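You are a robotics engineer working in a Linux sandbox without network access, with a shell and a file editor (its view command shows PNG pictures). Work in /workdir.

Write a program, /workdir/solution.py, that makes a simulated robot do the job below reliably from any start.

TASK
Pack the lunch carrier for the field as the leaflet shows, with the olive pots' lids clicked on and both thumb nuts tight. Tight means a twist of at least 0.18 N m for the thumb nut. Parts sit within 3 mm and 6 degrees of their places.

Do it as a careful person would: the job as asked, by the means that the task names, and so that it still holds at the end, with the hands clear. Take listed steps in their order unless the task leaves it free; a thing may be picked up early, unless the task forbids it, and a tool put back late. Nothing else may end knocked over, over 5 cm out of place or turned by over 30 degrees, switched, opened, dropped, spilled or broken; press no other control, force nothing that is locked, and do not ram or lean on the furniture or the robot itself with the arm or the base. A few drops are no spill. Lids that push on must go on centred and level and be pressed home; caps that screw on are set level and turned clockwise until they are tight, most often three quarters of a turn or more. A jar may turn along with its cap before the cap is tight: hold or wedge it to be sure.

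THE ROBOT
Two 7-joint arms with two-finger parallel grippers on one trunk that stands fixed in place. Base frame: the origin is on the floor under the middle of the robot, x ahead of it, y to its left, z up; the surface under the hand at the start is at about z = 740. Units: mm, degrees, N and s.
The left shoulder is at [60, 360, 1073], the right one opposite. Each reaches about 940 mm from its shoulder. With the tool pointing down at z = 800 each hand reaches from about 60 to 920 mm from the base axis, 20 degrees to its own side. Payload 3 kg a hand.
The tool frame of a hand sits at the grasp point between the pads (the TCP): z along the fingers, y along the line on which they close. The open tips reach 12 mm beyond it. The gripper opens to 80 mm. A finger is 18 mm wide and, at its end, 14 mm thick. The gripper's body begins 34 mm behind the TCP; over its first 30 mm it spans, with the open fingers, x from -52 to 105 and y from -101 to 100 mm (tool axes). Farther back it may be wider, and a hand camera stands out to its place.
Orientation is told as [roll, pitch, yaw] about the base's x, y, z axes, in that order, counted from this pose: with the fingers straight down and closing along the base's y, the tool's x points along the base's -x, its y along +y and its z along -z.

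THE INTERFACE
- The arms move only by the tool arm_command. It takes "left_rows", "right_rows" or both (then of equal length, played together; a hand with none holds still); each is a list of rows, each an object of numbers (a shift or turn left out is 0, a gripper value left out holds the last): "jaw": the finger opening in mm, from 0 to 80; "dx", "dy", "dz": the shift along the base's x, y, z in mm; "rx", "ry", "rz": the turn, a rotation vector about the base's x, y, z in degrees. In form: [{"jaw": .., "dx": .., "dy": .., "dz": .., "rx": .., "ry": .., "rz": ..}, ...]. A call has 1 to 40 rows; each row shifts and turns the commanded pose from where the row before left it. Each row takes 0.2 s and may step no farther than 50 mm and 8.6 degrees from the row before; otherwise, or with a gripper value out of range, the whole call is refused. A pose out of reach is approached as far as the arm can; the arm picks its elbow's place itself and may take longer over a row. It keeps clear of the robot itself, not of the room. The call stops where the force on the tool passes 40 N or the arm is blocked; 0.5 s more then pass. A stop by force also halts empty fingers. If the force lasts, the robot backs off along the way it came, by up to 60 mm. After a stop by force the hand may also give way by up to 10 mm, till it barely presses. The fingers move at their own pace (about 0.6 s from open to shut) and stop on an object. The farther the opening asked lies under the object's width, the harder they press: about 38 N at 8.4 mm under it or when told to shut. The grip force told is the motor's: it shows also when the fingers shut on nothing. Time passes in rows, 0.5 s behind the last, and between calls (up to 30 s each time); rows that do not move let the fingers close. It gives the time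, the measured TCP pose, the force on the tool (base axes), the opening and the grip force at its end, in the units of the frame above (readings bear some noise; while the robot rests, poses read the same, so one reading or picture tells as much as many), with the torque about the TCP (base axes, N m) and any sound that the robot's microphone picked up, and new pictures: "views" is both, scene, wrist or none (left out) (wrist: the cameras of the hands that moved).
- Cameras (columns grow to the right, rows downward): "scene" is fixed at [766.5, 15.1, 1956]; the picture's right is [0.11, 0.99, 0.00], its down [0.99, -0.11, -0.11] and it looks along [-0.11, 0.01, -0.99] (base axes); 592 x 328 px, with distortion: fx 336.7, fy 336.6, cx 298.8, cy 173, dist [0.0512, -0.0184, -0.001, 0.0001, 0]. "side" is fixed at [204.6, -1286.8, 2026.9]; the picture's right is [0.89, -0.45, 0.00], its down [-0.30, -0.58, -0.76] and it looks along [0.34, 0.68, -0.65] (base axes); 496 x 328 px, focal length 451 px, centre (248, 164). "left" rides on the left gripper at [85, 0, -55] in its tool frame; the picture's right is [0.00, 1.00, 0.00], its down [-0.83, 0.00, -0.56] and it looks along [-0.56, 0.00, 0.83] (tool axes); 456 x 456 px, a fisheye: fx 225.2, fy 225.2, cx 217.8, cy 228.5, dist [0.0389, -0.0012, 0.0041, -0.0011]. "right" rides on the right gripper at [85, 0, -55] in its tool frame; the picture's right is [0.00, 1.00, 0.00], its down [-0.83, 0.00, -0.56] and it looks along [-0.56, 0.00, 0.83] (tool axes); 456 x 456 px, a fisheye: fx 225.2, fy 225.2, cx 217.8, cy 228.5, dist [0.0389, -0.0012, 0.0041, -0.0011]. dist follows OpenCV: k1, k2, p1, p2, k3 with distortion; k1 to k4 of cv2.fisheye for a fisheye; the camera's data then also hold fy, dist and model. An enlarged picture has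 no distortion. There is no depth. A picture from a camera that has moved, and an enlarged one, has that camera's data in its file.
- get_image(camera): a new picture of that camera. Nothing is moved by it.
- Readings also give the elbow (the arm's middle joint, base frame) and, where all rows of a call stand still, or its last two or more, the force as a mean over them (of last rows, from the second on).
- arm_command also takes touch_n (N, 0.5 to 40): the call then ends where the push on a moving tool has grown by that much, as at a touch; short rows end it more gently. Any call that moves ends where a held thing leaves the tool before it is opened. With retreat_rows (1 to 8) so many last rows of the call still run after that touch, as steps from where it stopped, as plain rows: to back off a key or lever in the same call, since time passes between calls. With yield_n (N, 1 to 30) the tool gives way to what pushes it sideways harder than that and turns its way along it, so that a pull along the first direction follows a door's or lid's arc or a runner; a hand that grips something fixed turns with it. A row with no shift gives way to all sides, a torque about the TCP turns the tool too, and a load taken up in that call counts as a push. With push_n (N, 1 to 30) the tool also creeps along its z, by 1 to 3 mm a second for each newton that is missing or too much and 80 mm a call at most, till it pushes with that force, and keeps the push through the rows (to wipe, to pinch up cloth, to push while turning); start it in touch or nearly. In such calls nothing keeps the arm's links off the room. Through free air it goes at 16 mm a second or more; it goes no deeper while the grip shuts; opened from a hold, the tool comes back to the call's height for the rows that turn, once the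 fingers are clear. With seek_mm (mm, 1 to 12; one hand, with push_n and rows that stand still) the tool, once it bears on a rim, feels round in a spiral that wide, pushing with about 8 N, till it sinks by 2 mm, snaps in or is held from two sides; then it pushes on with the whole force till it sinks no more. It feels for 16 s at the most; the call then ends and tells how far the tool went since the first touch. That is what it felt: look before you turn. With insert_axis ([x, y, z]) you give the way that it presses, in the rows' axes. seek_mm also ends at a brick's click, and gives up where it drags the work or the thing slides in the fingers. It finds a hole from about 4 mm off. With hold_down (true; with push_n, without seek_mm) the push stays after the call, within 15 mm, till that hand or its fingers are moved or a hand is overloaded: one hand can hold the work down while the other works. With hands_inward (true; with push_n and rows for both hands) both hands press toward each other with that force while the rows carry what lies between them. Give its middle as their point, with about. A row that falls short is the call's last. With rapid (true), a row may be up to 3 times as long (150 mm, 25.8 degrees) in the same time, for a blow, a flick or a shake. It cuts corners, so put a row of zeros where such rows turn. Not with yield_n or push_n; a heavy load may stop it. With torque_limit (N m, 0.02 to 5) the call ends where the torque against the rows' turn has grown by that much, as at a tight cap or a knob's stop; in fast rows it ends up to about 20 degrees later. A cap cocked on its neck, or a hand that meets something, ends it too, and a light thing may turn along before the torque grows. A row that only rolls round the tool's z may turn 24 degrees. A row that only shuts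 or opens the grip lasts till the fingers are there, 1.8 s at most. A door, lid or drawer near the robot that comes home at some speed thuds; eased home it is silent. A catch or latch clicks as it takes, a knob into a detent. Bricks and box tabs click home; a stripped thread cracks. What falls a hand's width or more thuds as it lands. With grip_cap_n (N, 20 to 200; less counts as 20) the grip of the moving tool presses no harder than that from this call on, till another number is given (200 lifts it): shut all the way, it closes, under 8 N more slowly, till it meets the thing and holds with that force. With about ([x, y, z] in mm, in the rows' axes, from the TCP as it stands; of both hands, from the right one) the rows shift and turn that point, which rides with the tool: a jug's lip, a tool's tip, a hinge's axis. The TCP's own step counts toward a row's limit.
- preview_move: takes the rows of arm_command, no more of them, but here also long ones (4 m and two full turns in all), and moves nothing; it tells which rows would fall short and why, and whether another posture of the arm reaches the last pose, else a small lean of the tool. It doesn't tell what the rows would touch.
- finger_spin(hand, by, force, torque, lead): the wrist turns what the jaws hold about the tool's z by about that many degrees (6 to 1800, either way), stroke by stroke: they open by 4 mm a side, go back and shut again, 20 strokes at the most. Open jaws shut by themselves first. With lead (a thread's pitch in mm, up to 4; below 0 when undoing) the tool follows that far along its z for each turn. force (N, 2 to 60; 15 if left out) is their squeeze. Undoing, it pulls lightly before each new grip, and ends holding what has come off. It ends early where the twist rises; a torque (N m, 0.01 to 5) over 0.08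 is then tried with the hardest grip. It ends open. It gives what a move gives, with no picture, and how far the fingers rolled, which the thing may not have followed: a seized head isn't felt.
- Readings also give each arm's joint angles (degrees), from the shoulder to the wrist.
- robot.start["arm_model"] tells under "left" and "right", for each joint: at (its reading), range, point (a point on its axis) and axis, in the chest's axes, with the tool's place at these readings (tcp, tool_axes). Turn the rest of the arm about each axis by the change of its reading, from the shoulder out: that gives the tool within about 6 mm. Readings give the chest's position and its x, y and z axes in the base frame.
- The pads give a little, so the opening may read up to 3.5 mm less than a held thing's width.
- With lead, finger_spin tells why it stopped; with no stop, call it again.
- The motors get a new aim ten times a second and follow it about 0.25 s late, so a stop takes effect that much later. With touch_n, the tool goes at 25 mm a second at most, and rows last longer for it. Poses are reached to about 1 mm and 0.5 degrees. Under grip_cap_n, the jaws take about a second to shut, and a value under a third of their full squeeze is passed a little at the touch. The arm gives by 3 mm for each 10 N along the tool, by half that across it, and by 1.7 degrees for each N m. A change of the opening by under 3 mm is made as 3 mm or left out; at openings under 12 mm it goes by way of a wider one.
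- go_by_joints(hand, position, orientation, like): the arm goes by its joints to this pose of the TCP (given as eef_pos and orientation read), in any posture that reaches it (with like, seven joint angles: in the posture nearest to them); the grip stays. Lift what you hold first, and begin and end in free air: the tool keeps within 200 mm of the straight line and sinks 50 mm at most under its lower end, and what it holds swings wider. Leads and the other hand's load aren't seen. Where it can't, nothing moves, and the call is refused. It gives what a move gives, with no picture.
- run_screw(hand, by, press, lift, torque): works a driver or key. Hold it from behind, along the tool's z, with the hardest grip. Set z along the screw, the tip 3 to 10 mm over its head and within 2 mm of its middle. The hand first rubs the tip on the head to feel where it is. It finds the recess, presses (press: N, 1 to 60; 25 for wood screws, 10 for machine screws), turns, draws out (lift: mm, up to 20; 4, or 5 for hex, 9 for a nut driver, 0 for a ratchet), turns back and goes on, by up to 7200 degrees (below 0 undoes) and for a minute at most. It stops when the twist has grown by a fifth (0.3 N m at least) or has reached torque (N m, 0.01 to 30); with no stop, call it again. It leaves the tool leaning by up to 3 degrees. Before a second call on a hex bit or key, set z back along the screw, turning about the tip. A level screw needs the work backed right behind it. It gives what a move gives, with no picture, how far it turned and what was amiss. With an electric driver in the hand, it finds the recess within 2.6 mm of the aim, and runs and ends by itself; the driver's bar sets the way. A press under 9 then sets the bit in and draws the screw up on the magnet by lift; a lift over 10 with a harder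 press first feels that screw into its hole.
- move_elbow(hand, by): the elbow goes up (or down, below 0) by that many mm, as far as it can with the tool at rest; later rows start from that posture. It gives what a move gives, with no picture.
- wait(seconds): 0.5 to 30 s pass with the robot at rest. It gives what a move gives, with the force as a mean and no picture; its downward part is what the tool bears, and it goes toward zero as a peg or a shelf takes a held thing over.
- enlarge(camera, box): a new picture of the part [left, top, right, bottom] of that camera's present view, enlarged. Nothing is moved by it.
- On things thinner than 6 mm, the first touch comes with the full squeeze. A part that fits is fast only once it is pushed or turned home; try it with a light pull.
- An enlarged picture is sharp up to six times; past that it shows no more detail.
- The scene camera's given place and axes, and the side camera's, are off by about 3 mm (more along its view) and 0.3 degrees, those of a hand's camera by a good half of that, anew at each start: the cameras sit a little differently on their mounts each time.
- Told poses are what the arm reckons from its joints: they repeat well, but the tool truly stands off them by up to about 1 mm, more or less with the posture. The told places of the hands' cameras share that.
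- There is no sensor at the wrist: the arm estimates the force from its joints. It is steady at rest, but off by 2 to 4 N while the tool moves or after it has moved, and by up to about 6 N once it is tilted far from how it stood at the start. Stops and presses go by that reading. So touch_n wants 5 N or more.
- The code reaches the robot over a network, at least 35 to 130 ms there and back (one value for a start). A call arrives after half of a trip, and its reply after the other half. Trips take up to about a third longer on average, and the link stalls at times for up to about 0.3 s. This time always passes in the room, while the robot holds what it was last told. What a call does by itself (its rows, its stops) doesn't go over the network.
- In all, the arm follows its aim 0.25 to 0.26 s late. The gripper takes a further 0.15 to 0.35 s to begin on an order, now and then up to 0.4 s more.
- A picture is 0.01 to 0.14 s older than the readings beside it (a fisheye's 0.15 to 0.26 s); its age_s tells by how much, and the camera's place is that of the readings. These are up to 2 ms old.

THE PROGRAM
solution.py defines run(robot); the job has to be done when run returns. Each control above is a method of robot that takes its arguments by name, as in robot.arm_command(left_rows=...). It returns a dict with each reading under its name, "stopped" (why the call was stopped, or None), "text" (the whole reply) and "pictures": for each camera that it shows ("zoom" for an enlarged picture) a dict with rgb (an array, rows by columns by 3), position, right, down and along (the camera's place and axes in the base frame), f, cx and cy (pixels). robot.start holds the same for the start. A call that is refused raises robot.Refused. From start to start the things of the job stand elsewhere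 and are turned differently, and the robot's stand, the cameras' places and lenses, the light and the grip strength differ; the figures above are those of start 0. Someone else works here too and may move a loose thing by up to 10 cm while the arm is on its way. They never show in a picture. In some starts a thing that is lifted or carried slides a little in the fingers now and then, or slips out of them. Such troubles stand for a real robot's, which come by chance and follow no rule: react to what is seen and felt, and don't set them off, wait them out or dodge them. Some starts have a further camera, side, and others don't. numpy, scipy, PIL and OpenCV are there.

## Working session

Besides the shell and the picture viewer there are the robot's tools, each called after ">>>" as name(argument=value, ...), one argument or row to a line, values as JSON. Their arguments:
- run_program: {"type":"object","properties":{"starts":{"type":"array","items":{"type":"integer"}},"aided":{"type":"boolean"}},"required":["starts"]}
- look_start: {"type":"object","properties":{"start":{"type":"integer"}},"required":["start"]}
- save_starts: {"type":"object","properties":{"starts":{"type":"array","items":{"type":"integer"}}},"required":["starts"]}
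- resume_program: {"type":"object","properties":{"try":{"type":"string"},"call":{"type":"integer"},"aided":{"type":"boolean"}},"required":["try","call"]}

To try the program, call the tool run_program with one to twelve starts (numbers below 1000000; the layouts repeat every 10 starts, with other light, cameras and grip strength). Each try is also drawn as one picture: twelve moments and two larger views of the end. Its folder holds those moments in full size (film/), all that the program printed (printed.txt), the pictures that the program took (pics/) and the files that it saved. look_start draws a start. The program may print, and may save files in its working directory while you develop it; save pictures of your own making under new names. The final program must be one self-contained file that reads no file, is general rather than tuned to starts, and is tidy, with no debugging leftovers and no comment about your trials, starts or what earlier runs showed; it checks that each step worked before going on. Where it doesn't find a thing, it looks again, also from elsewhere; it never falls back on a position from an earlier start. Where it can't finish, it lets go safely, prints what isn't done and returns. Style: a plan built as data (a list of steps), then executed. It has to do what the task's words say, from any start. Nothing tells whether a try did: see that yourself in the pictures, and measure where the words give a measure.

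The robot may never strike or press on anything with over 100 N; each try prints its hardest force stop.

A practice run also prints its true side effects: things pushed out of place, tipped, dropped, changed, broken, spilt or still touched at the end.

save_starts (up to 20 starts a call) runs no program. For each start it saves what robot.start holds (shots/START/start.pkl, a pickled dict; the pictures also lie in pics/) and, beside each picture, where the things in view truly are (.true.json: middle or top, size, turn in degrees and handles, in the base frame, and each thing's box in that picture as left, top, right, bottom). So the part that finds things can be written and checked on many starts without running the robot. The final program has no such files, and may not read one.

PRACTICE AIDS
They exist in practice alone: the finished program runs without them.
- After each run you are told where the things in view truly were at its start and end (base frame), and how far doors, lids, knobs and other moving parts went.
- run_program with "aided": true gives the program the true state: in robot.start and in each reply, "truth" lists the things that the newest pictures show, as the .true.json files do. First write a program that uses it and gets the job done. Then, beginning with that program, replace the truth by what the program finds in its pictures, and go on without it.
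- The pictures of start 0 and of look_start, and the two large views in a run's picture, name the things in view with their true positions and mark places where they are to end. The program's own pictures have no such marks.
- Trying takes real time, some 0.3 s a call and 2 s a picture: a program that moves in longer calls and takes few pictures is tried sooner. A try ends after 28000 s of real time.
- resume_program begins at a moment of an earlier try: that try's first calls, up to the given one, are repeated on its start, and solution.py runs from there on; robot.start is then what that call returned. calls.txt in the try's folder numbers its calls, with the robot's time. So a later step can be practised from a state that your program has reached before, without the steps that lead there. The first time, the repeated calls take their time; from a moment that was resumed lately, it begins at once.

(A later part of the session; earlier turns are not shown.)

```bash
cd /workdir; cat src/a_geometry.py src/b_parts.py
```

```text
"""Packs the lunch carrier as its leaflet shows.

Lengths are in mm, angles in degrees. A pose is a 4x4 matrix in the base frame. A part's own frame
sits in the middle of its foot, with x along its ears or its bar.

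The hand cameras find the parts by colour and measure them by their outlines. The arms lower
everything by touch, and each step is looked over before the next begins.
"""
import itertools
from contextlib import suppress
from dataclasses import dataclass, replace

import cv2
import numpy as np
from numpy.linalg import inv, multi_dot, norm
from scipy.ndimage import gaussian_filter1d, maximum_filter1d
from scipy.optimize import least_squares
from scipy.spatial.transform import Rotation


class Trouble(Exception):
    """Something did not go as expected; the step may be tried again."""


# ---------------------------------------------------------------------------------------- geometry

UP = np.array([0.0, 0.0, 1.0])
TABLE = 740.0


def unit(angle):
    angle = np.radians(angle)
    return np.stack([np.cos(angle), np.sin(angle), 0 * angle], -1)


def bearing(v):
    return np.degrees(np.arctan2(v[..., 1], v[..., 0]))


def wrap(angle, period=360):
    return (angle + period / 2) % period - period / 2


def pose(shift=(0, 0, 0), turn=(0, 0, 0)):
    """The pose (or poses) with this position and rotation vector."""
    shift, turn = np.broadcast_arrays(np.asarray(shift, float), np.asarray(turn, float))
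    result = np.zeros(shift.shape[:-1] + (4, 4))
    result[..., :3, :3] = Rotation.from_rotvec(turn.copy(), degrees=True).as_matrix()
    result[..., :3, 3] = shift
    result[..., 3, 3] = 1
    return result


def upright(position, yaw=0.0):
    return pose(position, np.multiply.outer(yaw, UP))


def hand_pose(position, yaw, pitch=0.0, roll=0.0):
    """A tool pose from the angles in which the robot tells it."""
    return upright(position, yaw) @ pose(turn=(0, pitch, 0)) @ pose(turn=(roll, 0, 0)) @ pose(turn=(0, 180, 0))


def origin(frame):
    return frame[..., :3, 3]


def rotation_vector(frame):
    return Rotation.from_matrix(frame[:3, :3]).as_rotvec(degrees=True)


def carried(frame, points):
    """Points given in a frame, in the axes that the frame is given in."""
    return np.asarray(points, float) @ frame[:3, :3].T + origin(frame)


def raised(frame, by):
    return pose(by * UP) @ frame


def at_height(frame, z):
    return raised(frame, z - origin(frame)[2])


def apart(a, b):
    """The distance between points as seen from above."""
    return norm(np.asarray(a)[..., :2] - np.asarray(b)[..., :2], axis=-1)


def rings(*circles, x=0.0):
    """Points on level circles (radius, height) round an upright axis through (x, 0)."""
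    return np.concatenate([r * unit(np.linspace(0, 360, int(24 + 2.5 * r), endpoint=False)) + [x, 0, h]
                           for r, h in circles])


def lattice(*axes):
    return np.array(list(itertools.product(*axes)), float)


# ------------------------------------------------------------------------------------------- parts

FINGERTIP = 12.0        # beyond the TCP
STUD_OFFSET = 79.0      # from the carrier's middle to either rod
STUD_HEIGHT = 190.0
NUT_SEAT = 186.5        # where a nut rests before it is turned
THREAD = 0.8            # its pitch
TIN_RADIUS = 65.3
LEANS = (0, -5, 5, -10, 10, -15, 15, -22, 22, -28, 28)     # of the hand, to make room for it


@dataclass(frozen=True, eq=False)
class Kind:
    """What is known of a kind of part: its shape, its looks and how it is held."""
    name: str
    radius: float           # of its footprint
    body: np.ndarray        # points that the hand has to keep clear of
    marks: tuple            # for spotting: (height, least score, [(colour, region, weight)])
    outline: list           # for measuring: [(shade that is stronger inside, samples, points of a convex shape)]
    grips: list = ()        # [(cost, the tool's pose in the part's frame)]
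    jaws: tuple = ()        # opening to approach with, to ask for, to read when held, to let go with
    squeeze: float = 20     # N
    play: float = 3.2       # by how much the opening may read otherwise when held
    makeshifts: list = ()   # more grips, only good for moving it out of a tight spot
    fold: int = 72          # in how many turns about its axis it looks the same
    least_fit: float = 0.33
    tipped: np.ndarray = None   # if it has fallen over: its pose past the balance, from which it settles the right way up

    @property
    def eared(self):
        """Whether it spans both rods."""
        return self.fold <= 2 and self.body[:, 0].max() > 60

    @property
    def freedom(self):
        """What is to be measured of it when it stands on a level: x and y, and the yaw if that counts."""
        return (0, 1, 5) if self.fold <= 2 else (0, 1)

    @property
    def height(self):
        return self.body[:, 2].max()


def band(inner, outer):
    return lambda x, y: (np.hypot(x, y) >= inner) & (np.hypot(x, y) <= outer)


def strip(inner, outer, low, high):
    return lambda x, y: (abs(x) >= inner) & (abs(x) <= outer) & (y >= low) & (y <= high)


def laid(attitude, outline):
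    return [(shade, count, carried(attitude, points)) for shade, count, points in outline]


def lean_cost(angle):
    return 0.04 * abs(angle) + (angle / 21) ** 4


def round_grips(tip, offsets=(0,)):
    """Grips across a round part with the fingertips at this height, leaning and off-centre."""
    grips = []
    for pitch, offset in itertools.product(LEANS, offsets):
        cos, sin, _ = unit(pitch)
        grips.append((lean_cost(pitch) + 0.15 * abs(offset), hand_pose((6 * sin - offset, 0, tip + FINGERTIP * cos), 0, pitch)))
    return grips


def tin(name, marks, shade, **more):
    """A tin is pinched by its wall: best upright with the camera over the nearer ear, else leaning, for more reach."""
    def pinch(angle, side, pitch):
        return hand_pose(63.5 * unit(angle) + 48 * UP, angle + 90 * side, pitch)

    ears = [edge for x in (-STUD_OFFSET, STUD_OFFSET)
            for edge in (("cool", 24, rings((10.8, 45.5), x=x)), ("warm", 24, rings((5.4, 45.5), x=x)))]
    grips = [(0.1 * abs(abs(angle - 90) - 23), pinch(angle, np.sign(90 - angle), 0)) for angle in (55, 67, 113, 125)]
    grips += [(3.5 + 0.06 * abs(pitch), pinch(90 + angle, side, pitch))
              for angle, side, pitch in lattice((-66, -45, -23, 23, 45, 66), (-1, 1), (0, -15, 15, -28, 28, 40))]
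    return Kind(name, TIN_RADIUS, rings(*lattice([61.5], np.arange(26, 55, 4)), (66, 54), (65, 30), (65, 10)), marks,
                [(shade, 120, rings((65.1, 53), (64, 0)))] + ears, grips, (20, 0, 4.5, 14), 200, fold=2, **more)


FRAME = Kind("frame", 64, rings((64, 4)),
             (4, 0.66, [("pale", band(0, 60), 0.5), ("pale", band(0, 10), 0.5), ("pale", band(68, 76), -1)]),
             [("cool", 120, rings((64.2, 4), (64.2, 0)))]
             + [("cool", 40, lattice((58 * side, 90.5 * side), (-12, 12), [4])) for side in (-1, 1)],
             fold=2, least_fit=0.42)
RED_TIN = tin("red tin", (45, 0.5, [("red", band(0, 62), 1), ("red", band(72, 80), -1)]), "red", least_fit=0.22)
BLUE_TIN = tin("blue tin", (45, 0.5, [("blue", band(0, 62), 1), ("blue", band(72, 80), -1)]), "cool")
CREAM_TIN = tin("cream tin", (50, 0.55, [("pale", band(54, 64), 0.6), ("pale", band(0, 20), 0.4), ("pale", band(72, 80), -1)]),
                "cool", least_fit=0.31)
PEPPER = Kind("pepper", 20.5, rings((18.5, 36), (20.5, 26), (20.5, 15)),
              (32, 0.4, [("yellow", band(15, 20), 1), ("yellow", band(0, 9), -0.7), ("yellow", band(25, 29), -0.7)]),
              [("green", 100, rings((16.5, 3), (20.4, 17), (20.4, 24), (18, 35))), ("red", 50, rings((13.6, 36)))],
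              round_grips(21, (0, -4, 4)), (55, 30, 38.5, 43))
POT = Kind("olive pot", 24, rings((24, 28), (24, 15)),
           (26, 0.55, [("cool", band(0, 22), 0.6), ("dark", band(0, 20), 0.4), ("cool", band(28, 34), -1)]),
           [("light", 80, rings((23.8, 28))), ("dark", 80, rings((22.4, 28)))],
           round_grips(20, (0, -6, 6)), (62, 39, 47, 51), least_fit=0.36)
POT_LID = Kind("pot lid", 27, rings((27.3, 10), (27.3, 3)),
               (8, 0.55, [("green", band(0, 26), 1), ("green", band(31, 35), -0.7)]),
               [("green", 100, rings((26.6, 9.5), (26.6, 0)))],
               round_grips(3.5, (0, -6, 6)), (68, 46, 54, 58), least_fit=0.4)
BREAD = Kind("bread", 53, rings((53, 12), (46, 23), (36, 23)),
             (18, 0.43, [("crust", band(32, 49), 1), ("crust", band(0, 20), -0.7), ("crust", band(58, 64), -0.7)]),
             [("crust", 120, rings((51.5, 12), (48, 20), (48, 4))), ("hole", 80, rings((28, 12)))],
             round_grips(7), (12, 29, 25, 15), least_fit=0.19)
COVER = Kind("carrier lid", 66, np.concatenate([rings((66, 9)), rings((12.5, 22))]),
             (12, 0.7, [("pale", band(25, 62), 0.6), ("dark", band(0, 9), 0.4), ("pale", band(70, 78), -1)]),
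             [("light", 120, rings((65.1, 6))), ("dark", 60, rings((12.8, 21), (12.8, 10)))],
             round_grips(12), (40, 16, 25.5, 31), least_fit=0.45)
BAR = lattice(np.arange(-91, 92, 7), (-12, 12), (0, 4))
WOOD = np.concatenate([7 * unit(np.arange(0, 360, 30))[:, [2, 0, 1]] + [x, 0, 34.5] for x in (-27, -9, 9, 27)])
BY_THE_ENDS = [(4, hand_pose((19, 0, 34), yaw, pitch, roll) @ pose(-4 * UP))
               for yaw, pitch, roll in lattice((0, 180), (-28, 28), (-22, 0, 22))]
BY_THE_ENDS += [(5, hand_pose((78, 0, 1), yaw, pitch) @ pose((9 * np.sign(pitch), 0, -FINGERTIP)))
                for yaw, pitch in lattice((0, 180), (-28, -15, 0, 15, 28, 42))]
HANDLE = Kind("handle", 12, np.concatenate([BAR, WOOD, lattice((-41, 41), [0], (15, 30))]),
              (5, 0.6, [("cool", strip(45, 90, -11, 11), 1), ("cool", strip(0, 100, 16, 24), -0.6),
                        ("cool", strip(0, 100, -24, -16), -0.6), ("cool", strip(94, 100, -16, 16), -0.1)]),
              [("cool", 160, BAR)] + [("warm", 16, rings((2.9, 4), x=x)) for x in (-STUD_OFFSET, STUD_OFFSET)],
              [(lean_cost(roll) + 0.1 * abs(x), hand_pose((x, 0, 34), 0, 0, roll) @ pose(-4 * UP))
               for roll in LEANS for x in (0, -10, 10, -19, 19)],
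              (34, 0, 19, 30), 200, play=8, makeshifts=BY_THE_ENDS, fold=2, least_fit=0.35)
NUT = Kind("thumb nut", 13, rings((13, 13)),
           (11, 0.5, [("yellow", band(4, 12), 1), ("yellow", band(17, 23), -1.5), ("dark", band(4, 12), -0.3)]),
           [("yellow", 80, rings((12.5, 13), (12.5, 0))), ("dark", 30, rings((2.55, 13)))],
           round_grips(4), (40, 0, 25, 32), 25, least_fit=0.36)
KINDS = (FRAME, RED_TIN, BLUE_TIN, CREAM_TIN, PEPPER, POT, POT_LID, BREAD, COVER, HANDLE, NUT)

# The same parts as they may lie after a fall. Pots and peppers then have their mouths along x.
ANY_WAY = [(5 + cost, upright(0 * UP, yaw) @ grip) for yaw in range(0, 360, 15) for cost, grip in round_grips(20)]
FALLEN_PEPPER = replace(
    PEPPER, body=rings((20.5, 20), (15, 40)), fold=1, least_fit=0.3,
    marks=(20, 0.45, [("yellow", band(0, 16), 0.7), ("yellow", band(25, 29), -0.5)]),
    outline=laid(pose((-19, 0, 20.5), (0, 90, 0)), PEPPER.outline),
    grips=[(0, hand_pose(22 * UP, 180, -22)), (1, hand_pose(22 * UP, 0, 44))], makeshifts=ANY_WAY,
    jaws=(55, 28, 37.5, 46), play=5, tipped=pose((19, 0, 16), (0, -68, 0)))
FALLEN_POT = replace(
    POT, body=rings((26, 24), (18, 48)), fold=1, least_fit=0.3,
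    marks=(36, 0.3, [("cool", strip(0, 11, -15, 15), 0.55), ("cool", strip(18, 24, -15, 15), -0.3), ("cool", band(30, 36), -0.4)]),
    outline=laid(pose((-14, 0, 24), (0, 90, 0)), [(None, 100, rings((24, 0), (24, 28))), ("dark", 40, rings((22.4, 28)))]),
    grips=[(0.05 * abs(pitch + 15), hand_pose(27 * UP, yaw, pitch)) for yaw, pitch in ((180, -25), (180, -15), (180, 0), (0, 25), (0, 40))],
    makeshifts=[(cost, grip) for cost, grip in ANY_WAY if abs(wrap(bearing(grip[:3, 1]), 90)) < 20],
    jaws=(62, 20, 38, 55), play=12, tipped=pose((18, 0, 12), (0, -50, 0)))
UPTURNED_POT = replace(
    POT, marks=(28, 0.4, [("cool", band(0, 22), 0.5), ("pale", band(0, 20), 0.3), ("cool", band(28, 34), -1)]),
    outline=[(None, 100, rings((23.5, 28)))], least_fit=0.4,
    grips=[(0, hand_pose(19 * UP, 180, -27))], makeshifts=[(5 + cost, grip) for cost, grip in POT.grips],
    tipped=pose((14, 0, 24.5), (0, -78, 0)))
ON_SIDE = pose((0, 34.2, 11.8), (98, 0, 0))
FALLEN_HANDLE = replace(
    HANDLE, radius=38, body=carried(ON_SIDE, np.concatenate([BAR, WOOD])), fold=1, least_fit=0.48,
    marks=(10, 0.77, [("dark", strip(0, 24, -4, 4), 0.54), ("dark", strip(0, 24, -22, -14), -0.54),
                      ("cool", strip(0, 86, 30, 34), 0.46), ("cool", strip(50, 86, 0, 16), -0.46)]),
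    outline=laid(ON_SIDE, [("cool", 120, BAR[BAR[:, 1] > 0]), ("dark", 80, WOOD)]),
    grips=[(0.1 * abs(x), hand_pose((x, 0, 14), yaw)) for yaw in (0, 180) for x in (0, -12, 12)], makeshifts=(),
    jaws=(22, 0, 14, 30), play=3.2, tipped=pose((0, 0, 52), (-55, 0, 0)))
FALLEN = (FALLEN_PEPPER, FALLEN_POT, UPTURNED_POT, FALLEN_HANDLE)

# From above, a stud's tip is a grey disc in a faintly beige chamfer on the grey shoulder of its rod.
STUD = Kind("stud", 4.5, rings(*lattice([4.5], np.arange(10, 191, 9))), (),
            [(shade, 40, rings((1.48, STUD_HEIGHT))) for shade in ("grey", None)]
            + [(shade, 40, rings((2.5, STUD_HEIGHT - 1))) for shade in ("beige", None)], least_fit=0.32)


@dataclass(eq=False)
class Thing:
    kind: Kind
    pose: np.ndarray

    @property
    def place(self):
        return origin(self.pose)

    @property
    def opening(self):
        """Of the jaws that come for it: wide on the table, narrow in the carrier."""
        return self.kind.jaws[0 if self.place[2] < TABLE + 2 else 3]

    def body(self):
        return carried(self.pose, self.kind.body)

    def footprint(self):
        points = level_grid(self.place, 96, 6).reshape(-1, 3)
        return points[self.room(points) < 3]

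    def room(self, points):
        """How far these points lie outside its footprint, ears and bar included."""
        local = carried(inv(self.pose), points)[..., :2]
        room = norm(local, axis=-1) - self.kind.radius
        if self.kind.eared:
            room = np.minimum(room, np.hypot(np.maximum(abs(local[..., 0]) - STUD_OFFSET, 0), local[..., 1]) - 13)
        return room
```

```bash
cd /workdir; cat src/c_seeing.py
```

```text
# ------------------------------------------------------------------------------------------ seeing

SHADES = {
    "light": lambda light, rg, gb: light,
    "dark": lambda light, rg, gb: -light,
    "red": lambda light, rg, gb: rg,
    "yellow": lambda light, rg, gb: gb,
    "green": lambda light, rg, gb: np.minimum(-rg, gb),
    "warm": lambda light, rg, gb: rg + gb,
    "cool": lambda light, rg, gb: -rg - gb,
    "beige": lambda light, rg, gb: 3 * (rg + gb),
    "grey": lambda light, rg, gb: -3 * (rg + gb),
    "crust": lambda light, rg, gb: light + gb,
    "hole": lambda light, rg, gb: -light - gb,
}


def camera_pose(data):
    frame = pose(data["position"])
    frame[:3, :3] = Rotation.from_matrix(np.transpose([data[k] for k in ("right", "down", "along")])).as_matrix()
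    return frame


class Picture:
    """A hand camera's picture with the pose that it was taken from."""

    def __init__(self, data, camera):
        self.data, self.camera, self.eye = data, camera, origin(camera)
        self.fisheye = data.get("model") == "fisheye"
        red, green, blue = np.log(cv2.GaussianBlur(data["rgb"].astype(np.float32), (0, 0), 0.6) + 6).transpose(2, 0, 1)
        self.tone = np.dstack([(red + green + blue) / 3, red - green, green - blue])

    def project(self, points):
        data = self.data
        local = carried(inv(self.camera), points)
        if self.fisheye:
            radius = norm(local[..., :2], axis=-1) + 1e-9
            angle = np.arctan2(radius, local[..., 2])
            scale = angle * np.polyval([*data["dist"][::-1], 1], angle ** 2) / radius
        else:
            scale = 1 / np.maximum(local[..., 2], 1)
        return local[..., :2] * scale[..., None] * [data["f"], data.get("fy", data["f"])] + [data["cx"], data["cy"]]

    def shows(self, points):
        pixels, size = self.project(points), np.array(self.tone.shape[1::-1])
        inside = ((pixels > 4) & (pixels < size - 5)).all(-1)
        return inside & (norm(pixels - size / 2, axis=-1) < 0.52 * size[0]) if self.fisheye else inside

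    def tones(self, points):
        """Log brightness, red over green and green over blue, where a 2D array of points is seen."""
        pixels = self.project(points).astype(np.float32)
        return cv2.remap(self.tone, pixels, None, cv2.INTER_LINEAR).transpose(2, 0, 1)

    def contrast(self, shade, points, outward):
        """From -1 to 1: how much stronger the shade is inside these edge points than outside.

        Without a shade: how much more the picture changes across the edge than along it.
        """
        inner, outer = self.tones(points - outward), self.tones(points + outward)
        if shade is None:
            along = np.cross(points - self.eye, outward) / norm(points - self.eye, axis=-1, keepdims=True)
            across, along = norm(inner - outer, axis=0), norm(self.tones(points - along) - self.tones(points + along), axis=0)
            return (across - along) / (across + along + 0.05)
        step = SHADES[shade](*inner) - SHADES[shade](*outer)
        return step / (abs(step) + 0.1)


def ramp(x, low, high):
    return np.clip((x - low) / (high - low), 0, 1)


def colours(picture, points, wood):
    """How well each colour, as it differs from the table's wood, matches what is seen at these points."""
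    light, rg, gb = picture.tones(points) - wood[:, None, None]
    cool = ramp(-rg - gb, 0.1, 0.25) * ramp(-gb, 0.02, 0.1)
    rough = cv2.blur(abs(light - cv2.blur(light, (3, 3))), (3, 3))
    return {"red": ramp(rg, 0.3, 0.55), "blue": ramp(-rg, 0.2, 0.35) * ramp(-gb, 0.3, 0.45),
            "green": ramp(-rg, 0.22, 0.32) * ramp(gb, -0.2, -0.1), "yellow": ramp(gb - rg, 0.08, 0.22),
            "cool": cool, "pale": cool * ramp(light, -0.6, -0.3), "dark": ramp(-light, 0.15, 0.45),
            "crust": ramp(rough, 0.008, 0.02) * ramp(cv2.blur(rg + gb, (3, 3)), -0.05, 0.08)}


def level_grid(middle, half, cell=2.0):
    steps = np.arange(-half, half + 1, cell)
    return lattice(steps, steps, [0]).reshape(len(steps), -1, 3) + middle


def wood_tone(picture):
    """The commonest tone of the table, in the part of the picture that the gripper doesn't fill."""
    points = level_grid((760, picture.eye[1], TABLE), 200, 8)
    clear = picture.shows(points) & (picture.project(points)[..., 1] < 0.65 * len(picture.tone))
    return np.median(picture.tones(points)[:, clear], axis=1)


def ear_yaw(picture, wood, middle):
    """The direction in which metal stands out on both sides of a rim round this middle."""
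    yaws = np.arange(0, 180, 2.0)
    ears = colours(picture, middle + unit(yaws)[:, None] * np.r_[-88:-73, 74:89][:, None], wood)["pale"]
    return yaws[gaussian_filter1d(ears.mean(1), 2.5, mode="wrap").argmax()]


def spot(picture, wood, kind, middle, reach):
    """(score, thing) for all that looks like this kind and stands within reach of the middle, on its level."""
    height, least, marks = kind.marks
    cells = level_grid(middle + height * UP, reach + 100)
    seen = colours(picture, cells, wood)
    offsets = level_grid(0, 100)
    yaws = [0.0] if kind.radius > 60 or not kind.eared else np.arange(0, 360 / kind.fold, 5)

    def mean(colour, mask):
        return cv2.filter2D(seen[colour], -1, mask.astype(np.float32) / mask.sum())

    scores = np.array([sum(weight * mean(colour, region(offsets @ unit(yaw), offsets @ unit(yaw + 90)))
                           for colour, region, weight in marks) for yaw in yaws])
    score = scores.max(0)
    found = []
    for i, j in np.argwhere((score == cv2.dilate(score, np.ones((13, 13)))) & (score > least) & (apart(cells, middle) < reach)):
        yaw = ear_yaw(picture, wood, cells[i, j]) if kind.eared and len(yaws) == 1 else yaws[scores[:, i, j].argmax()]
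        found.append((score[i, j], Thing(kind, upright(cells[i, j] - height * UP, yaw))))
    return found


def silhouette(points, eye, count):
    """Evenly spaced points on the outline of a convex shape as the eye sees it, with their outward normals."""
    middle = points.mean(0)
    rays = points - eye
    flat = rays @ np.linalg.svd([middle - eye])[2][1:].T / (rays @ (middle - eye))[:, None] * norm(middle - eye) ** 2
    corners = points[cv2.convexHull(flat.astype(np.float32), returnPoints=False)[:, 0]]
    sides = np.roll(corners, -1, 0) - corners
    ends = np.cumsum(norm(sides, axis=1))
    spaced = (np.arange(count) + 0.5) / count * ends[-1]
    i = np.searchsorted(ends, spaced)
    along = sides[i] / norm(sides[i], axis=1, keepdims=True)
    edge = corners[i] + sides[i] - along * (ends[i] - spaced)[:, None]
    normal = np.cross(along, edge - eye)
    return edge, normal / norm(normal, axis=1, keepdims=True) * np.sign(((edge - middle) * normal).sum(1, keepdims=True))


def fit(pictures, outline, guess, reach, free=(0, 1), axes=None):
    """The pose near the guess at which an outline matches the pictures best, and how well (0 to 1).

    free lists what may change, of the shifts (0 to 2) and turns (3 to 5) in the given axes (the part's own
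    if left out). A search over a grid comes first, then least squares on the nearest edges.
    """
    axes = guess if axes is None else axes
    size = max(norm(carried(inv(axes) @ guess, points), axis=1).max() for _, _, points in outline)
    twists = np.diag([1, 1, 1] + [1 / size] * 3)[list(free)]
    middle = carried(guess, outline[0][2].mean(0))
    pixel = 1 / norm(np.diff(pictures[0].project([middle, middle + pictures[0].camera[:3, 0]]), axis=0))
    steps = np.linspace(-1, 1, int(2500 ** (1 / len(free))) | 1)
    for span in (reach, reach / 4, 0, 0, 0):
        edges = []
        for picture, (shade, count, points) in itertools.product(pictures, outline):
            edge, normal = silhouette(carried(guess, points), picture.eye, count // 2 if span else count)
            local = carried(inv(axes), edge)
            motion = (twists[:, None, :3] + np.cross(twists[:, None, 3:], local)) @ axes[:3, :3].T
            edges.append((picture, shade, edge, normal, motion))
        if span:
            trials = span * lattice(*[steps] * len(free))
            width = max(0.7 * span * (steps[1] - steps[0]), 1.5 * pixel)
            score = sum((picture.contrast(shade, edge + np.tensordot(trials, motion, 1), width * normal)
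                         * picture.shows(edge)).sum(1) for picture, shade, edge, normal, motion in edges)
            change = trials[np.argmax(score - 0.1 * norm(trials, axis=1) / span)]
        else:
            offsets = np.linspace(-1, 1, 61) * max(min(1.2, 0.1 * np.ptp(outline[0][2][:, 0])), 3 * pixel)
            strength = np.hstack([picture.contrast(shade, edge + offsets[:, None, None] * normal, 1.5 * pixel * normal)
                                  for picture, shade, edge, normal, _ in edges])
            strength = gaussian_filter1d(strength, 0.7 * pixel / (offsets[1] - offsets[0]), axis=0)
            shown = np.concatenate([picture.shows(edge) for picture, _, edge, _, _ in edges])
            miss = offsets[strength.argmax(0)]
            weight = shown * strength.max(0).clip(0) * (1 - (miss / offsets[-1]) ** 2)
            lever = np.hstack([(motion * normal).sum(-1) for *_, normal, motion in edges]) * weight
            change = np.linalg.solve(lever @ lever.T + 0.3 * np.eye(len(free)), lever @ (weight * miss))
        twist = change @ twists
        guess = axes @ pose(twist[:3], np.degrees(twist[3:])) @ inv(axes) @ guess
    return guess, weight.sum() / max(shown.sum(), len(shown) / 3)
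```

```bash
cd /workdir; cat src/d_arm.py
```

```text
# -------------------------------------------------------------------------------------------- arms

EASY_POSTURE = [0, 15, 0, 100, 0, 65, 0]


def box_distance(*excess):
    excess = np.stack(np.broadcast_arrays(*excess))
    return norm(np.maximum(excess, 0), axis=0) + np.minimum(excess.max(0), 0)


class Arm:
    """One arm with its gripper and camera."""

    def __init__(self, robot, side):
        self.robot, self.side, self.sign = robot, side, 1 if side == "left" else -1
        self.model = robot.start["arm_model"][side]
        self.pivots = np.add(self.model["point"], robot.start["chest position"])
        self.shoulder = self.pivots[0]
        self.held = None            # the kind of part in the fingers
        self.grip = None            # the tool's pose in that part's frame, while it is carried
        self.mount = pose()         # how the camera sits off its told pose
        self.zeros = np.zeros(7)    # how the joints stand off their readings
        self.sounds = ""
        self.floor = TABLE + STUD_HEIGHT + 16   # fingertips and whatever they hold travel above this
        self.read(robot.start)
        self.lens = robot.start["pictures"][side]
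        self.lens_on_tool = inv(self.pose) @ camera_pose(self.lens)

    def read(self, reply):
        self.joints = np.array(reply[f"{self.side}_joint angles"])
        self.error = self.misreckoning(self.joints, self.zeros)
        self.pose = self.error @ hand_pose(reply[f"{self.side}_eef_pos"], *reply[f"{self.side}_orientation"][::-1])
        self.gap = reply[f"{self.side}_finger_gap"]
        self.force = np.array(reply[f"{self.side}_wrist_force"])
        self.torque = reply[f"{self.side}_ft_torque"][2]
        self.sounds += " ".join(line for line in reply["text"].splitlines() if line.startswith("heard"))
        return reply

    def misreckoning(self, joints, zeros):
        """The motion from the tool's told pose to its true one, if the joints stand off their readings by so much."""
        told, true = (multi_dot(pose(self.pivots, self.model["axis"] * (angles - self.model["at"])[:, None]) @ pose(-self.pivots))
                      for angles in (joints, joints + zeros))
        return true @ inv(told)

    def calibrate(self, sightings, point):
        """Finds the camera's mount and the joints' zeros from (joints, picture, point as seen in it) of one fixed point."""
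        def misses(values):
            shift, turn, offset, zeros = np.split(values, (3, 6, 9))
            result = []
            for joints, picture, seen in sightings:
                camera = self.misreckoning(joints, zeros) @ camera_pose(picture.data) @ pose(shift, turn)
                ray, local = carried(inv(picture.camera), seen), carried(inv(camera), point + offset)
                result.append(local[:2] - ray[:2] / ray[2] * local[2])
            return np.ravel(result)

        spread = np.repeat([1.5, 0.2, 20, 1, 0.12], [3, 3, 2, 1, 7])
        values = least_squares(lambda v: np.r_[misses(v) / 0.2, v / spread], 0 * spread).x
        if abs(misses(values)).max() > 1:
            raise Trouble("the views of the stud don't agree")
        self.mount, self.zeros = pose(values[:3], values[3:6]), values[9:]

    @property
    def place(self):
        return origin(self.pose)

    def twist(self, tool):
        """How far the wrist's last joint is from the middle of its range."""
        return wrap(bearing(tool[..., :3, 1]) - 90 - bearing(origin(tool) - self.shoulder) + 45 * self.sign)

    def slack(self, tool):
        """How much reach the arm has to spare."""
        axis = tool[..., :3, 2]
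        to_wrist = origin(tool) - 207 * axis - self.shoulder
        along = (to_wrist * axis).sum(-1)
        return 719.4 - np.hypot(along, np.sqrt((to_wrist ** 2).sum(-1) - along ** 2) - 88)

    def reaches(self, tool, spare=6):
        """Whether arm and wrist allow a pose; a hand that leans far uses up some of the wrist's range."""
        return (self.slack(tool) > spare) & (abs(self.twist(tool)) < np.minimum(150, -172 * tool[..., 2, 2]))

    def serves(self, places, margin=0.0):
        """Whether these places are within easy reach, and not far into the other arm's side."""
        return (apart(places, self.shoulder) < 770 + margin) & (places[..., 1] * self.sign > -130 - margin)

    def clearance(self, tool, gap, points):
        """The least distance of these points from fingers, gripper body, camera and wrist."""
        x, y, z = carried(inv(tool), points).T
        flare = ramp(-z, 5, 22)
        return np.min([
            box_distance(abs(x) - 9 - 1.5 * flare, np.maximum(gap / 2 - abs(y), abs(y) - gap / 2 - 14 - 11.5 * flare), z - FINGERTIP),
            box_distance(abs(x) - 20 - 12 * ramp(-z, 34, 74), abs(y) - 101, z + 34),
            box_distance(abs(x + 40) - 12, abs(y) - 18, z + 43),
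            box_distance(abs(x - 60) - 45, abs(y) - 13, z + 48),
            box_distance(np.hypot(x, y) - 46, z + 106),
            box_distance(abs(x) - 35, abs(y - 45 * self.sign) - 47, z + 108)], initial=99)

    def command(self, rows, **options):
        """Plays rows, as many as there are; tells whether a touch ended them."""
        for first in range(0, len(rows), 40):
            reply = self.read(self.robot.arm_command(**{f"{self.side}_rows": rows[first:first + 40]}, **options))
            if self.held and (not self.holds(self.held) or "left the tool" in (reply["stopped"] or "")):
                lost, self.held, self.grip = self.held, None, None
                raise Trouble(f"the {lost.name} has left the fingers")
            if reply["stopped"] and "touch_n" not in options:
                raise Trouble(reply["stopped"])
            if reply["stopped"]:
                return True
        return False

    def holds(self, kind):
        return abs(self.gap - kind.jaws[2]) < kind.play

    def jaw(self, opening, **options):
        self.command([{"jaw": float(opening)}], **options)

    def shift(self, by, step=10.0, **options):
        count = int(np.ceil(norm(by) / step))
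        return self.command([dict(zip(("dx", "dy", "dz"), map(float, np.divide(by, count))))] * count, **options)

    def spin(self, by, torque):
        """Grips, turns clockwise in one stroke and opens; tells whether the twist rose to this torque."""
        stopped = self.read(self.robot.finger_spin(hand=self.side, by=by, force=15, torque=torque, lead=THREAD))["stopped"]
        if stopped and "twist" not in stopped:
            raise Trouble(stopped)
        return bool(stopped)

    def try_torque(self):
        """Grips hard and turns a little clockwise; gives the torque held, by which the reading drops as the jaws open."""
        opening = self.gap
        self.jaw(0, grip_cap_n=200)
        self.command([{"rz": -1.0}] * 8)
        loaded = self.torque
        self.jaw(opening)
        return loaded - self.torque

    def angles(self, tool):
        """Yaw, pitch and roll, the yaw taken within the wrist's range."""
        angles = Rotation.from_matrix((tool @ pose(turn=(0, 180, 0)))[:3, :3]).as_euler("ZYX", degrees=True)
        middle = bearing(origin(tool) - self.shoulder) - 45 * self.sign
        return np.r_[wrap(angles[0] - middle) + middle, angles[1:]]

    def path(self, goals, step):
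        """The poses that lead from the present one through these, as straight as the arm's reach allows."""
        path = [self.pose]
        for goal in goals:
            start, end = (np.r_[origin(tool), self.angles(tool)] for tool in (path[-1], goal))
            count = int(norm((end - start) / np.repeat([step, 7.5], 3))) + 1
            path += [self.drawn_in(hand_pose(p[:3], *p[3:])) for p in np.linspace(start, end, count + 1)[1:]]
        return path

    def go(self, *goals, step=40.0, rest=2, **options):
        """Moves through poses, and rests at the last for some rows."""
        path = self.path(goals, step)
        rows = [dict(zip(("dx", "dy", "dz", "rx", "ry", "rz"), map(float, np.r_[origin(b) - origin(a), rotation_vector(b @ inv(a))])))
                for a, b in zip(path, path[1:])]
        touched = self.command(rows + [{"dx": 0.0}] * rest, **options)
        if not touched and max(self.off(path[-1])) > 6:
            raise Trouble(f"the {self.side} arm doesn't reach {origin(goals[-1]).round()}")
        return touched

    def off(self, goal):
        """By how many mm and degrees the tool is off a pose."""
        return norm(origin(goal) - self.place), norm(rotation_vector(inv(self.pose) @ goal))

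    def settle(self, goal):
        """Takes out what is left of the error after a move."""
        for _ in range(3):
            if max(np.divide(self.off(goal), (0.5, 0.35))) > 1:
                self.go(goal, step=5)

    def overhead(self, tool, grip=None):
        """The pose (or poses) at travel height over this one."""
        grip = self.grip if grip is None else grip
        top = tool.copy()
        top[..., 2, 3] = np.maximum(top[..., 2, 3], self.floor + (FINGERTIP if grip is None else max(FINGERTIP, grip[2, 3])))
        return top

    def drawn_in(self, tool):
        return pose(unit(bearing(self.shoulder - origin(tool))) * max(0, 3 - self.slack(tool))) @ tool

    def rise(self):
        top = self.overhead(self.pose)
        if origin(top)[2] - self.place[2] > 70:
            self.shift(50 * UP)
        if origin(top)[2] - self.place[2] > 3:
            self.go(top, step=30, rest=1)

    def travel(self, goal):
        """Goes up, and across to above the goal."""
        self.rise()
        self.go(self.overhead(goal))

    def descend(self, goal):
        """Comes down through what should be free air."""
        for _ in range(2):
            if not self.go(goal, step=5, touch_n=7):
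                return
            self.shift(4 * UP)
        raise Trouble("something is in the way")

    def lower(self, height, beyond):
        """Feels its way down over this height and a little beyond, slowly at first and at last."""
        levels = np.minimum.accumulate([height, max(height - 24, 8), 8, -beyond])
        for drop, step in zip(-np.diff(levels), (1.5, 5, 1)):
            if drop > 0.2 and self.shift(-drop * UP, step, touch_n=5):
                return

    def park(self):
        """Takes the arm out of the other's way, with its shoulder unwound so that the elbow points up."""
        rest = [670, 480 * self.sign, 1060]
        if norm(rest - self.place) > 20:
            self.travel(hand_pose(rest, 0))
        if abs(self.joints[2]) > 25:
            with suppress(self.robot.Refused):
                self.read(self.robot.go_by_joints(hand=self.side, position=rest, orientation=[0, 0, 0], like=EASY_POSTURE))

    def view(self, point, distance, yaw=None, pitches=(0, 15, 30)):
        """Brings the camera straight over a point, turned as near to the yaw as the arm allows."""
        yaw = self.angles(self.pose)[0] if yaw is None else yaw
        yaws = np.arange(0, 360, 5.0)
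        for pitch in pitches:
            tools = hand_pose((0, 0, 0), yaws, pitch)
            tools[:, :3, 3] = point + distance * UP - origin(tools @ self.lens_on_tool)
            tools = self.overhead(tools)
            possible = self.reaches(tools, 10)
            if possible.any():
                self.rise()
                return self.go(tools[possible][abs(wrap(yaws[possible] - yaw)).argmin()], rest=3)
        raise Trouble(f"the {self.side} camera can't get over {np.round(point)}")

    def photo(self, point=None, radius=0.0):
        """A picture from where the arm rests: the whole view, or enlarged round a point."""
        if point is not None:
            expected = Picture(self.lens, self.pose @ self.lens_on_tool)
            half = max(38, radius * self.lens["f"] / norm(point - expected.eye))
            if half < 130:
                size = np.array(expected.tone.shape[1::-1])
                middle = np.clip(expected.project(point), half, size - half)
                box = [int(edge) for edge in np.r_[middle - half, middle + half]]
                data = self.robot.enlarge(camera=self.side, box=box)["pictures"]["zoom"]
                return Picture(data, self.error @ camera_pose(data) @ self.mount)
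        data = self.robot.get_image(camera=self.side)["pictures"][self.side]
        return Picture(data, self.error @ camera_pose(data) @ self.mount)

    def photos_round(self, point, radius, distance):
        """Pictures of a point from three sides, which together tell heights and which way a thing faces."""
        pictures = []
        for side in (70, 180, 290):
            self.view(point + 0.28 * distance * unit(side * self.sign), distance)
            pictures.append(self.photo(point, radius))
        return pictures

    def measure(self, kind, guess, reach, free=None, edges=None, rigour=1.0):
        """A part's pose by its outline (or the first few edges of it) in a close picture; None if it isn't there."""
        outline = kind.outline[:edges]
        points = carried(guess, np.concatenate([points for _, _, points in outline]))
        middle = (points.min(0) + points.max(0)) / 2
        picture = self.photo(middle, norm(points - middle, axis=1).max() + reach + 3)
        found, score = fit([picture], outline, guess, reach, free or kind.freedom)
        return found if score > rigour * kind.least_fit else None
```

```bash
cd /workdir; sed -n 1,330p src/e_packer.py
```

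```text
# ---------------------------------------------------------------------------------------- the plan

@dataclass(frozen=True)
class Step:
    action: str             # a method of Packer
    hand: str
    name: str = ""          # of the part that it deals with
    kind: Kind = None
    on: str = "frame"       # the packed part that takes it
    at: tuple = (0, 0, 0)   # its seat on that part (x to the right, y ahead); for a slide, where the carrier goes
    within: float = 2.0     # how closely it has to sit; for a slide, how far from its first place it may end


# The carrier is slid to where both hands reach all of a tin, and back before the last tin is filled.
WORK_PLACE = (760, 0, TABLE)
END_PLACE = (780, 6, TABLE)
PLAN = [
    Step("survey", "left"),
    Step("calibrate", "right", "right stud"),
    Step("calibrate", "left", "left stud"),
    Step("put", "left", "red tin", RED_TIN, at=(0, 0, 5), within=2.8),
    Step("slide", "left", "red tin", at=WORK_PLACE, within=150),
    Step("put", "left", "far right pepper", PEPPER, "red tin", (26, 26, 7)),
    Step("put", "left", "far left pepper", PEPPER, "red tin", (-26, 26, 7)),
    Step("put", "left", "near right pepper", PEPPER, "red tin", (26, -26, 7)),
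    Step("put", "left", "near left pepper", PEPPER, "red tin", (-26, -26, 7)),
    Step("put", "right", "blue tin", BLUE_TIN, at=(0, 0, 55), within=2.8),
    Step("put", "right", "left pot", POT, "blue tin", (-31.5, 0, 7)),
    Step("put", "right", "right pot", POT, "blue tin", (31.5, 0, 7)),
    Step("put", "right", "left pot's lid", POT_LID, "left pot", (0, 0, 22), within=2.8),
    Step("press", "right", "left pot's lid"),
    Step("put", "right", "right pot's lid", POT_LID, "right pot", (0, 0, 22), within=2.8),
    Step("press", "right", "right pot's lid"),
    Step("centre", "right", "left pot's lid", POT_LID, "blue tin", (-31.5, 0, 28)),
    Step("centre", "right", "right pot's lid", POT_LID, "blue tin", (31.5, 0, 28)),
    Step("put", "left", "cream tin", CREAM_TIN, at=(0, 0, 105), within=2.8),
    Step("slide", "left", "cream tin", at=END_PLACE, within=40),
    Step("put", "right", "bread", BREAD, "cream tin", (0, 0, 7)),
    Step("put", "right", "carrier lid", COVER, "cream tin", (0, 0, 50)),
    Step("put", "left", "handle", HANDLE, at=(0, 0, 178), within=2.8),
    Step("put", "left", "left nut", NUT, "left stud", (0, 0, NUT_SEAT)),
    Step("tighten", "left", "left nut"),
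    Step("put", "right", "right nut", NUT, "right stud", (0, 0, NUT_SEAT)),
    Step("tighten", "right", "right nut"),
]

TRIES = 8
TORQUE = 0.26       # N m, at which spinning a nut ends
TIGHT = 0.22        # N m that a nut then has to hold: the 0.18 asked for, and a margin for the reading
LOOKOUTS = (740, 650, 560)  # how far ahead the hands go to look over the table
FAR_LOOKOUT = 880           # and their cameras, to look behind the carrier
SEARCH = [0 * UP] * 2 + [radius * unit(137.5 * i) for i, radius in enumerate(np.linspace(0.9, 2.2, 9))]
FINGERTIP_GRIPS = [(lean_cost(pitch), hand_pose(POT_LID.height * UP, 0, pitch) @ pose((9 * np.sign(pitch), 0, -FINGERTIP)))
                   for pitch in LEANS]


# ---------------------------------------------------------------------------------------- the work

class Packer:
    """Keeps track of where things are and carries out the steps."""

    def __init__(self, robot):
        self.robot = robot
        self.arms = {side: Arm(robot, side) for side in ("left", "right")}
        self.loose = []         # things seen on the table
        self.first_seen = []    # the same, before anything was moved
        self.packed = {}        # the carrier's parts by name
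        self.home = None        # where the carrier stood at first
        self.doubted = 0 * UP   # where a close look last missed a part; if it is found there again, that look was wrong

    def do(self, step):
        for _ in range(TRIES):
            try:
                return getattr(self, step.action)(self.use(self.arms[step.hand]), step)
            except (Trouble, self.robot.Refused) as trouble:
                print(f"{step.action} {step.name}: {trouble}")
                self.let_go()
        raise Trouble(f"gave up on: {step.action} {step.name}")

    def use(self, arm):
        """Makes an arm ready for work: the other one gives way, and a shoulder that has wound round is unwound."""
        self.other(arm).park()
        if abs(arm.joints[2]) > 90:
            arm.park()
        return arm

    def nearer_arm(self, thing):
        return min(self.arms.values(), key=lambda arm: apart(arm.shoulder, thing.place))

    def other(self, arm):
        return self.arms["right" if arm.side == "left" else "left"]

    def let_go(self):
        """Puts whatever is held down on the table and takes the hands up."""
        for arm, _ in itertools.product(self.arms.values(), range(3)):
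            try:
                if arm.grip is not None:
                    self.set_down(arm, arm.place)
                if arm.held:
                    self.release(arm)
                arm.rise()
            except (Trouble, self.robot.Refused) as trouble:
                print(f"letting go: {trouble}")

    # Finding things

    def wanted(self, kind):
        """How many parts of a kind are still to be packed."""
        return len({step.name for step in PLAN if step.kind is kind} - set(self.packed))

    def known(self, kind):
        return [t for t in self.loose if t.kind.name == kind.name]

    def missing(self, kind):
        return len(self.known(kind)) < self.wanted(kind)

    @staticmethod
    def scan(arm, kinds):
        """The things of these kinds that the hand's camera shows on the table, and the picture."""
        picture = arm.photo()
        middle = np.r_[picture.eye[:2] + 70 * unit(bearing(arm.place - picture.eye))[:2], TABLE]
        wood = wood_tone(picture)
        found = [f for kind in kinds for f in spot(picture, wood, kind, middle, 0.7 * (picture.eye[2] - TABLE))]
        things = []
        for _, thing in sorted(found, key=lambda f: -f[0]):
            kind = thing.kind
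            if picture.shows(thing.body()).mean() > 0.9 and all(t.room(thing.place) > 0.5 * kind.radius for t in things):
                thing.pose, score = fit([picture], kind.outline, thing.pose, 12, kind.freedom)
                if score > kind.least_fit:
                    things.append(thing)
        return things, picture

    def behind_carrier(self, eye, thing):
        if not self.packed:
            return False
        top = max(t.place[2] + t.kind.height for t in self.packed.values() if t.kind is not STUD)
        sight = np.linspace(thing.place, thing.place + (eye - thing.place) * (top - TABLE) / (eye[2] - TABLE), 12)
        return self.packed["frame"].room(sight).min() < 5

    def refresh(self, arm):
        """Brings the list of loose things up to date with what the hand's camera shows."""
        kinds = [kind for kind in KINDS if self.wanted(kind) or not self.packed]
        lacking = [kind.name for kind in kinds if self.packed and sum(t.kind is kind for t in self.loose) < self.wanted(kind)]
        things, picture = self.scan(arm, kinds + [kind for kind in FALLEN if kind.name in lacking])
        things = [t for t in things if not self.behind_carrier(picture.eye, t)]
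        self.loose = things + [old for old in self.loose
                               if (apart(old.place, picture.eye) > 90 or self.behind_carrier(picture.eye, old))
                               and all(t.room(old.place) > 0.5 * old.kind.radius for t in things)]

    def look_round(self, arm, x):
        for hand in (self.other(arm), arm):
            self.use(hand)
            for y in (370, 120):
                hand.rise()
                hand.go(hand_pose((x, y * hand.sign, 1080), 0), rest=3)
                self.refresh(hand)

    def search(self, arm, kind):
        """Looks over the table from more and more places, as long as a part of this kind is missing."""
        for x in LOOKOUTS:
            if self.missing(kind):
                self.look_round(arm, x)
        for hand, y in itertools.product((self.other(arm), arm), (70, 330)):
            if self.missing(kind):
                self.use(hand).view(np.array([FAR_LOOKOUT, y * hand.sign, TABLE]), 320)
                self.refresh(hand)
        self.use(arm)

    def find(self, arm, kind):
        """Measures the loose thing of a kind that is handiest; gives the arm that is to take it and the thing."""
        for _ in range(5):
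            if not self.known(kind):
                self.search(arm, kind)
            if not self.known(kind):
                break
            thing = min(self.known(kind), key=lambda t: apart(t.place, self.packed["frame"].place))
            taker = self.use(arm if arm.serves(thing.place, kind.radius) else self.nearer_arm(thing))
            thing = self.find_again(taker, thing)
            if thing:
                return taker, thing
        raise Trouble(f"no {kind.name} is to be found")

    def find_again(self, arm, thing):
        """A loose thing as measured from straight above or, in case of glare, aslant; None if it is no longer there."""
        for slant in (0, -70):
            arm.view(thing.place + [slant, 0, 0], 290)
            self.refresh(arm)
            for seen in [t for t in self.known(thing.kind) if apart(t.place, thing.place) < 25]:
                found = self.examine(arm, seen) if seen.kind.fold == 1 else arm.measure(seen.kind, seen.pose, 12)
                if found is not None:
                    seen.pose = found
                    return seen
                self.loose.remove(seen)
        return None

    @staticmethod
    def examine(arm, thing):
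        """The pose of a fallen part on the table, whichever way it faces; None if it isn't there."""
        kind = thing.kind
        pictures = arm.photos_round(thing.place + 20 * UP, np.ptp(kind.body[:, 0]) / 2 + 15, 260)
        guesses = thing.pose @ upright(0 * UP, np.arange(0, 360, 20))
        found, score = max((fit(pictures, kind.outline, guess, 10, kind.freedom) for guess in guesses), key=lambda f: f[1])
        return found if score > kind.least_fit else None

    def seek_on_carrier(self, arm, step):
        """A part that has fallen into the carrier, on top of it or on to its rods; None if there is none."""
        middle = at_height(self.packed["frame"].pose, origin(self.seat(step))[2])
        top = origin(middle) + step.kind.height * UP
        pictures = arm.photos_round(top, 105, max(200, 1130 - top[2]))
        matches = [self.match(arm, kind, middle, pictures) for kind in KINDS + FALLEN if kind.name == step.kind.name]
        merit, thing = max(matches, key=lambda m: m[0])
        return thing if merit > 1.3 else None

    def match(self, arm, kind, middle, pictures):
        """What looks most like a stray part of this kind round the carrier's middle, and its score over the least."""
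        def is_new(found):
            return all(apart(t.place, origin(found)) > 20 for t in self.packed.values() if t.kind.name == kind.name)

        if kind.eared:
            hanging = lattice(np.arange(10, self.entry_height(kind, middle), 12), (-8, 0, 8))
            guesses = [*upright(0 * UP, np.arange(-80, 81, 10)), *(pose(z * UP, (0, tilt, 0)) for z, tilt in hanging)]
        else:
            span = 80 if kind is NUT else 20 if kind.radius > 50 else 40
            places = lattice(np.arange(-span, span + 1, 20), np.arange(-40, 41, 20), (0, -22))
            guesses = [upright(place, yaw) for place in places for yaw in np.arange(0, 180 / kind.fold, 30)]
        fits = [fit(pictures, kind.outline, middle @ guess, 14, (0, 1, 5 if kind.fold <= 2 else 2)) for guess in guesses]
        found, score = max(fits, key=lambda f: f[1] * is_new(f[0]))
        if kind.radius < 40 and not kind.eared:
            pictures = arm.photos_round(origin(found) + kind.height * UP, kind.radius + 15, 130)
            guesses = found @ upright(0 * UP, np.arange(0, 360 / kind.fold, 20))
            found, score = max((fit(pictures, kind.outline, guess, 10, (0, 1, 2)) for guess in guesses), key=lambda f: f[1])
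        for reach in (10, 5, 2):
            free = (0, 1, 2, 5) if kind in FALLEN else range(6 if kind.eared else 5)
            found, score = fit(pictures, kind.outline, found, reach, free, found @ pose(0.8 * kind.height * UP))
        return is_new(found) * score / kind.least_fit, Thing(kind, found)

    def move_carrier(self, motion):
        for thing in self.packed.values():
            thing.pose = motion @ thing.pose

    def measure_packed(self, arm, thing, reach=10):
        """Where a part of the carrier stands now, from straight above; None if it isn't about where it was."""
        kind = thing.kind
        arm.view(thing.place + kind.height * UP, 90 + 2 * kind.radius)
        found = arm.measure(kind, thing.pose, reach, (0, 1), edges=1 if kind.eared else None)
        if found is None and kind is STUD:
            nut = arm.measure(NUT, raised(thing.pose, NUT_SEAT), reach)
            return None if nut is None else raised(nut, -NUT_SEAT)
        return found

    def locate(self, arm, name):
        """Measures a packed part where it stands now; if it has moved, the carrier as well."""
        thing = self.packed[name]
        found = None if thing.kind is FRAME else self.measure_packed(arm, thing)
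        if found is None or apart(origin(found), thing.place) > 1.5:
            self.locate_carrier(arm)
            if thing.kind in (FRAME, STUD):
                return
            found = self.measure_packed(arm, thing) if found is None else upright(origin(found), bearing(thing.pose[:3, 0]))
        if found is None:
            raise Trouble(f"the {name} isn't where it should be")
        thing.pose = found

    def locate_carrier(self, arm):
        """Measures the carrier by its two studs."""
        studs = [self.packed["left stud"], self.packed["right stud"]]
        for _ in range(3):
            left, right = (self.measure_packed(arm, stud) for stud in studs)
            if left is not None and right is not None and abs(apart(origin(left), origin(right)) - 2 * STUD_OFFSET) < 2:
                carrier = upright(origin(left + right) / 2, bearing(origin(right - left)))
                return self.move_carrier(carrier @ inv(self.packed["frame"].pose))
            self.look_for_carrier(arm)
        raise Trouble("the carrier is not to be found")

    def look_for_carrier(self, arm):
        """Seeks the carrier far and wide by its uppermost rim, and its yaw by the metal that stands out from it."""
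        top = [t for t in self.packed.values() if t.kind.radius > 60 and t.kind.eared][-1]
        for reach in (110, 20):
            arm.view(top.place, 330)
            picture = arm.photo()
            found, _ = fit([picture], top.kind.outline[:1], top.pose, reach)
            self.move_carrier(found @ inv(top.pose))
        yaw = ear_yaw(picture, wood_tone(picture), top.place + top.kind.height * UP)
        self.move_carrier(top.pose @ upright(0 * UP, wrap(yaw - bearing(top.pose[:3, 0]), 180)) @ inv(top.pose))

    # Choosing how to hold things

    def obstacles(self, skip=None):
        """Points of all other things, and of a fence behind the farthest parts, where the leaflet stands."""
        fence = lattice([0], np.arange(-600, 601, 8), TABLE + np.array([20, 60, 100]))
        fence[:, 0] = np.max([np.where(abs(fence[:, 1] - t.place[1]) < 200, t.place[0] + t.kind.radius + 15, 880)
                              for t in self.first_seen + self.loose], axis=0)
        return np.concatenate([fence] + [t.body() for t in [*self.loose, *self.packed.values()] if t is not skip])

    def choose_grip(self, arm, kind, grips, stations, skip=None):
        """The grip with the most room at all stations (pose, jaw opening), and the part's pose to go with it at each."""
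        points = self.obstacles(skip)
        turns = upright((0, 0, 0), np.arange(0, 360, 360 / kind.fold))
        best, choice = -2.0, None
        for cost, grip in sorted(grips, key=lambda g: g[0]):
            merit, poses, twist = 6 - cost, [], 0
            for station, gap in stations:
                if merit <= best:
                    break
                tools = station @ turns @ grip
                near = points[(apart(points, origin(station)) < 130 + kind.radius) & (points[:, 2] > origin(tools)[0, 2] - 20)]
                possible = arm.reaches(tools) & arm.reaches(arm.overhead(tools, grip), 3 if origin(station)[2] > TABLE + 2 else -15)
                room = np.array([min(arm.clearance(t, gap, near), 9) if ok else -99 for t, ok in zip(tools, possible)])
                i = np.argmax(room - 0.002 * abs(arm.twist(tools) - twist))
                merit, twist = min(merit, room[i] - cost), arm.twist(tools[i])
                poses.append(station @ turns[i])
            if merit > best:
                best, choice = merit, (grip, *poses)
        if choice is None:
            raise Trouble(f"there is no room to handle the {kind.name}")
        return choice

    def carrier_track(self):
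        """The frame at places along the way that it is slid."""
        frame = self.packed["frame"]
        return [Thing(FRAME, pose(way) @ frame.pose) for way in np.linspace(0 * UP, WORK_PLACE - frame.place, 5)]

    def free_poses(self, kind, near, arms):
        """Poses on the table for a part, clear of the others and in reach of these arms; the best first."""
        seen = np.concatenate([t.footprint() for t in self.first_seen])
        low, high = seen.min(0), seen.max(0)
        places = lattice(np.arange(low[0], high[0], 12), np.arange(low[1], high[1], 12), [TABLE])
        places = places[np.all([arm.serves(places) for arm in arms], axis=0)]
        costs = 0.1 * apart(places, near) - 0.3 * np.min([t.room(places) for t in self.carrier_track()], axis=0).clip(max=100)
```

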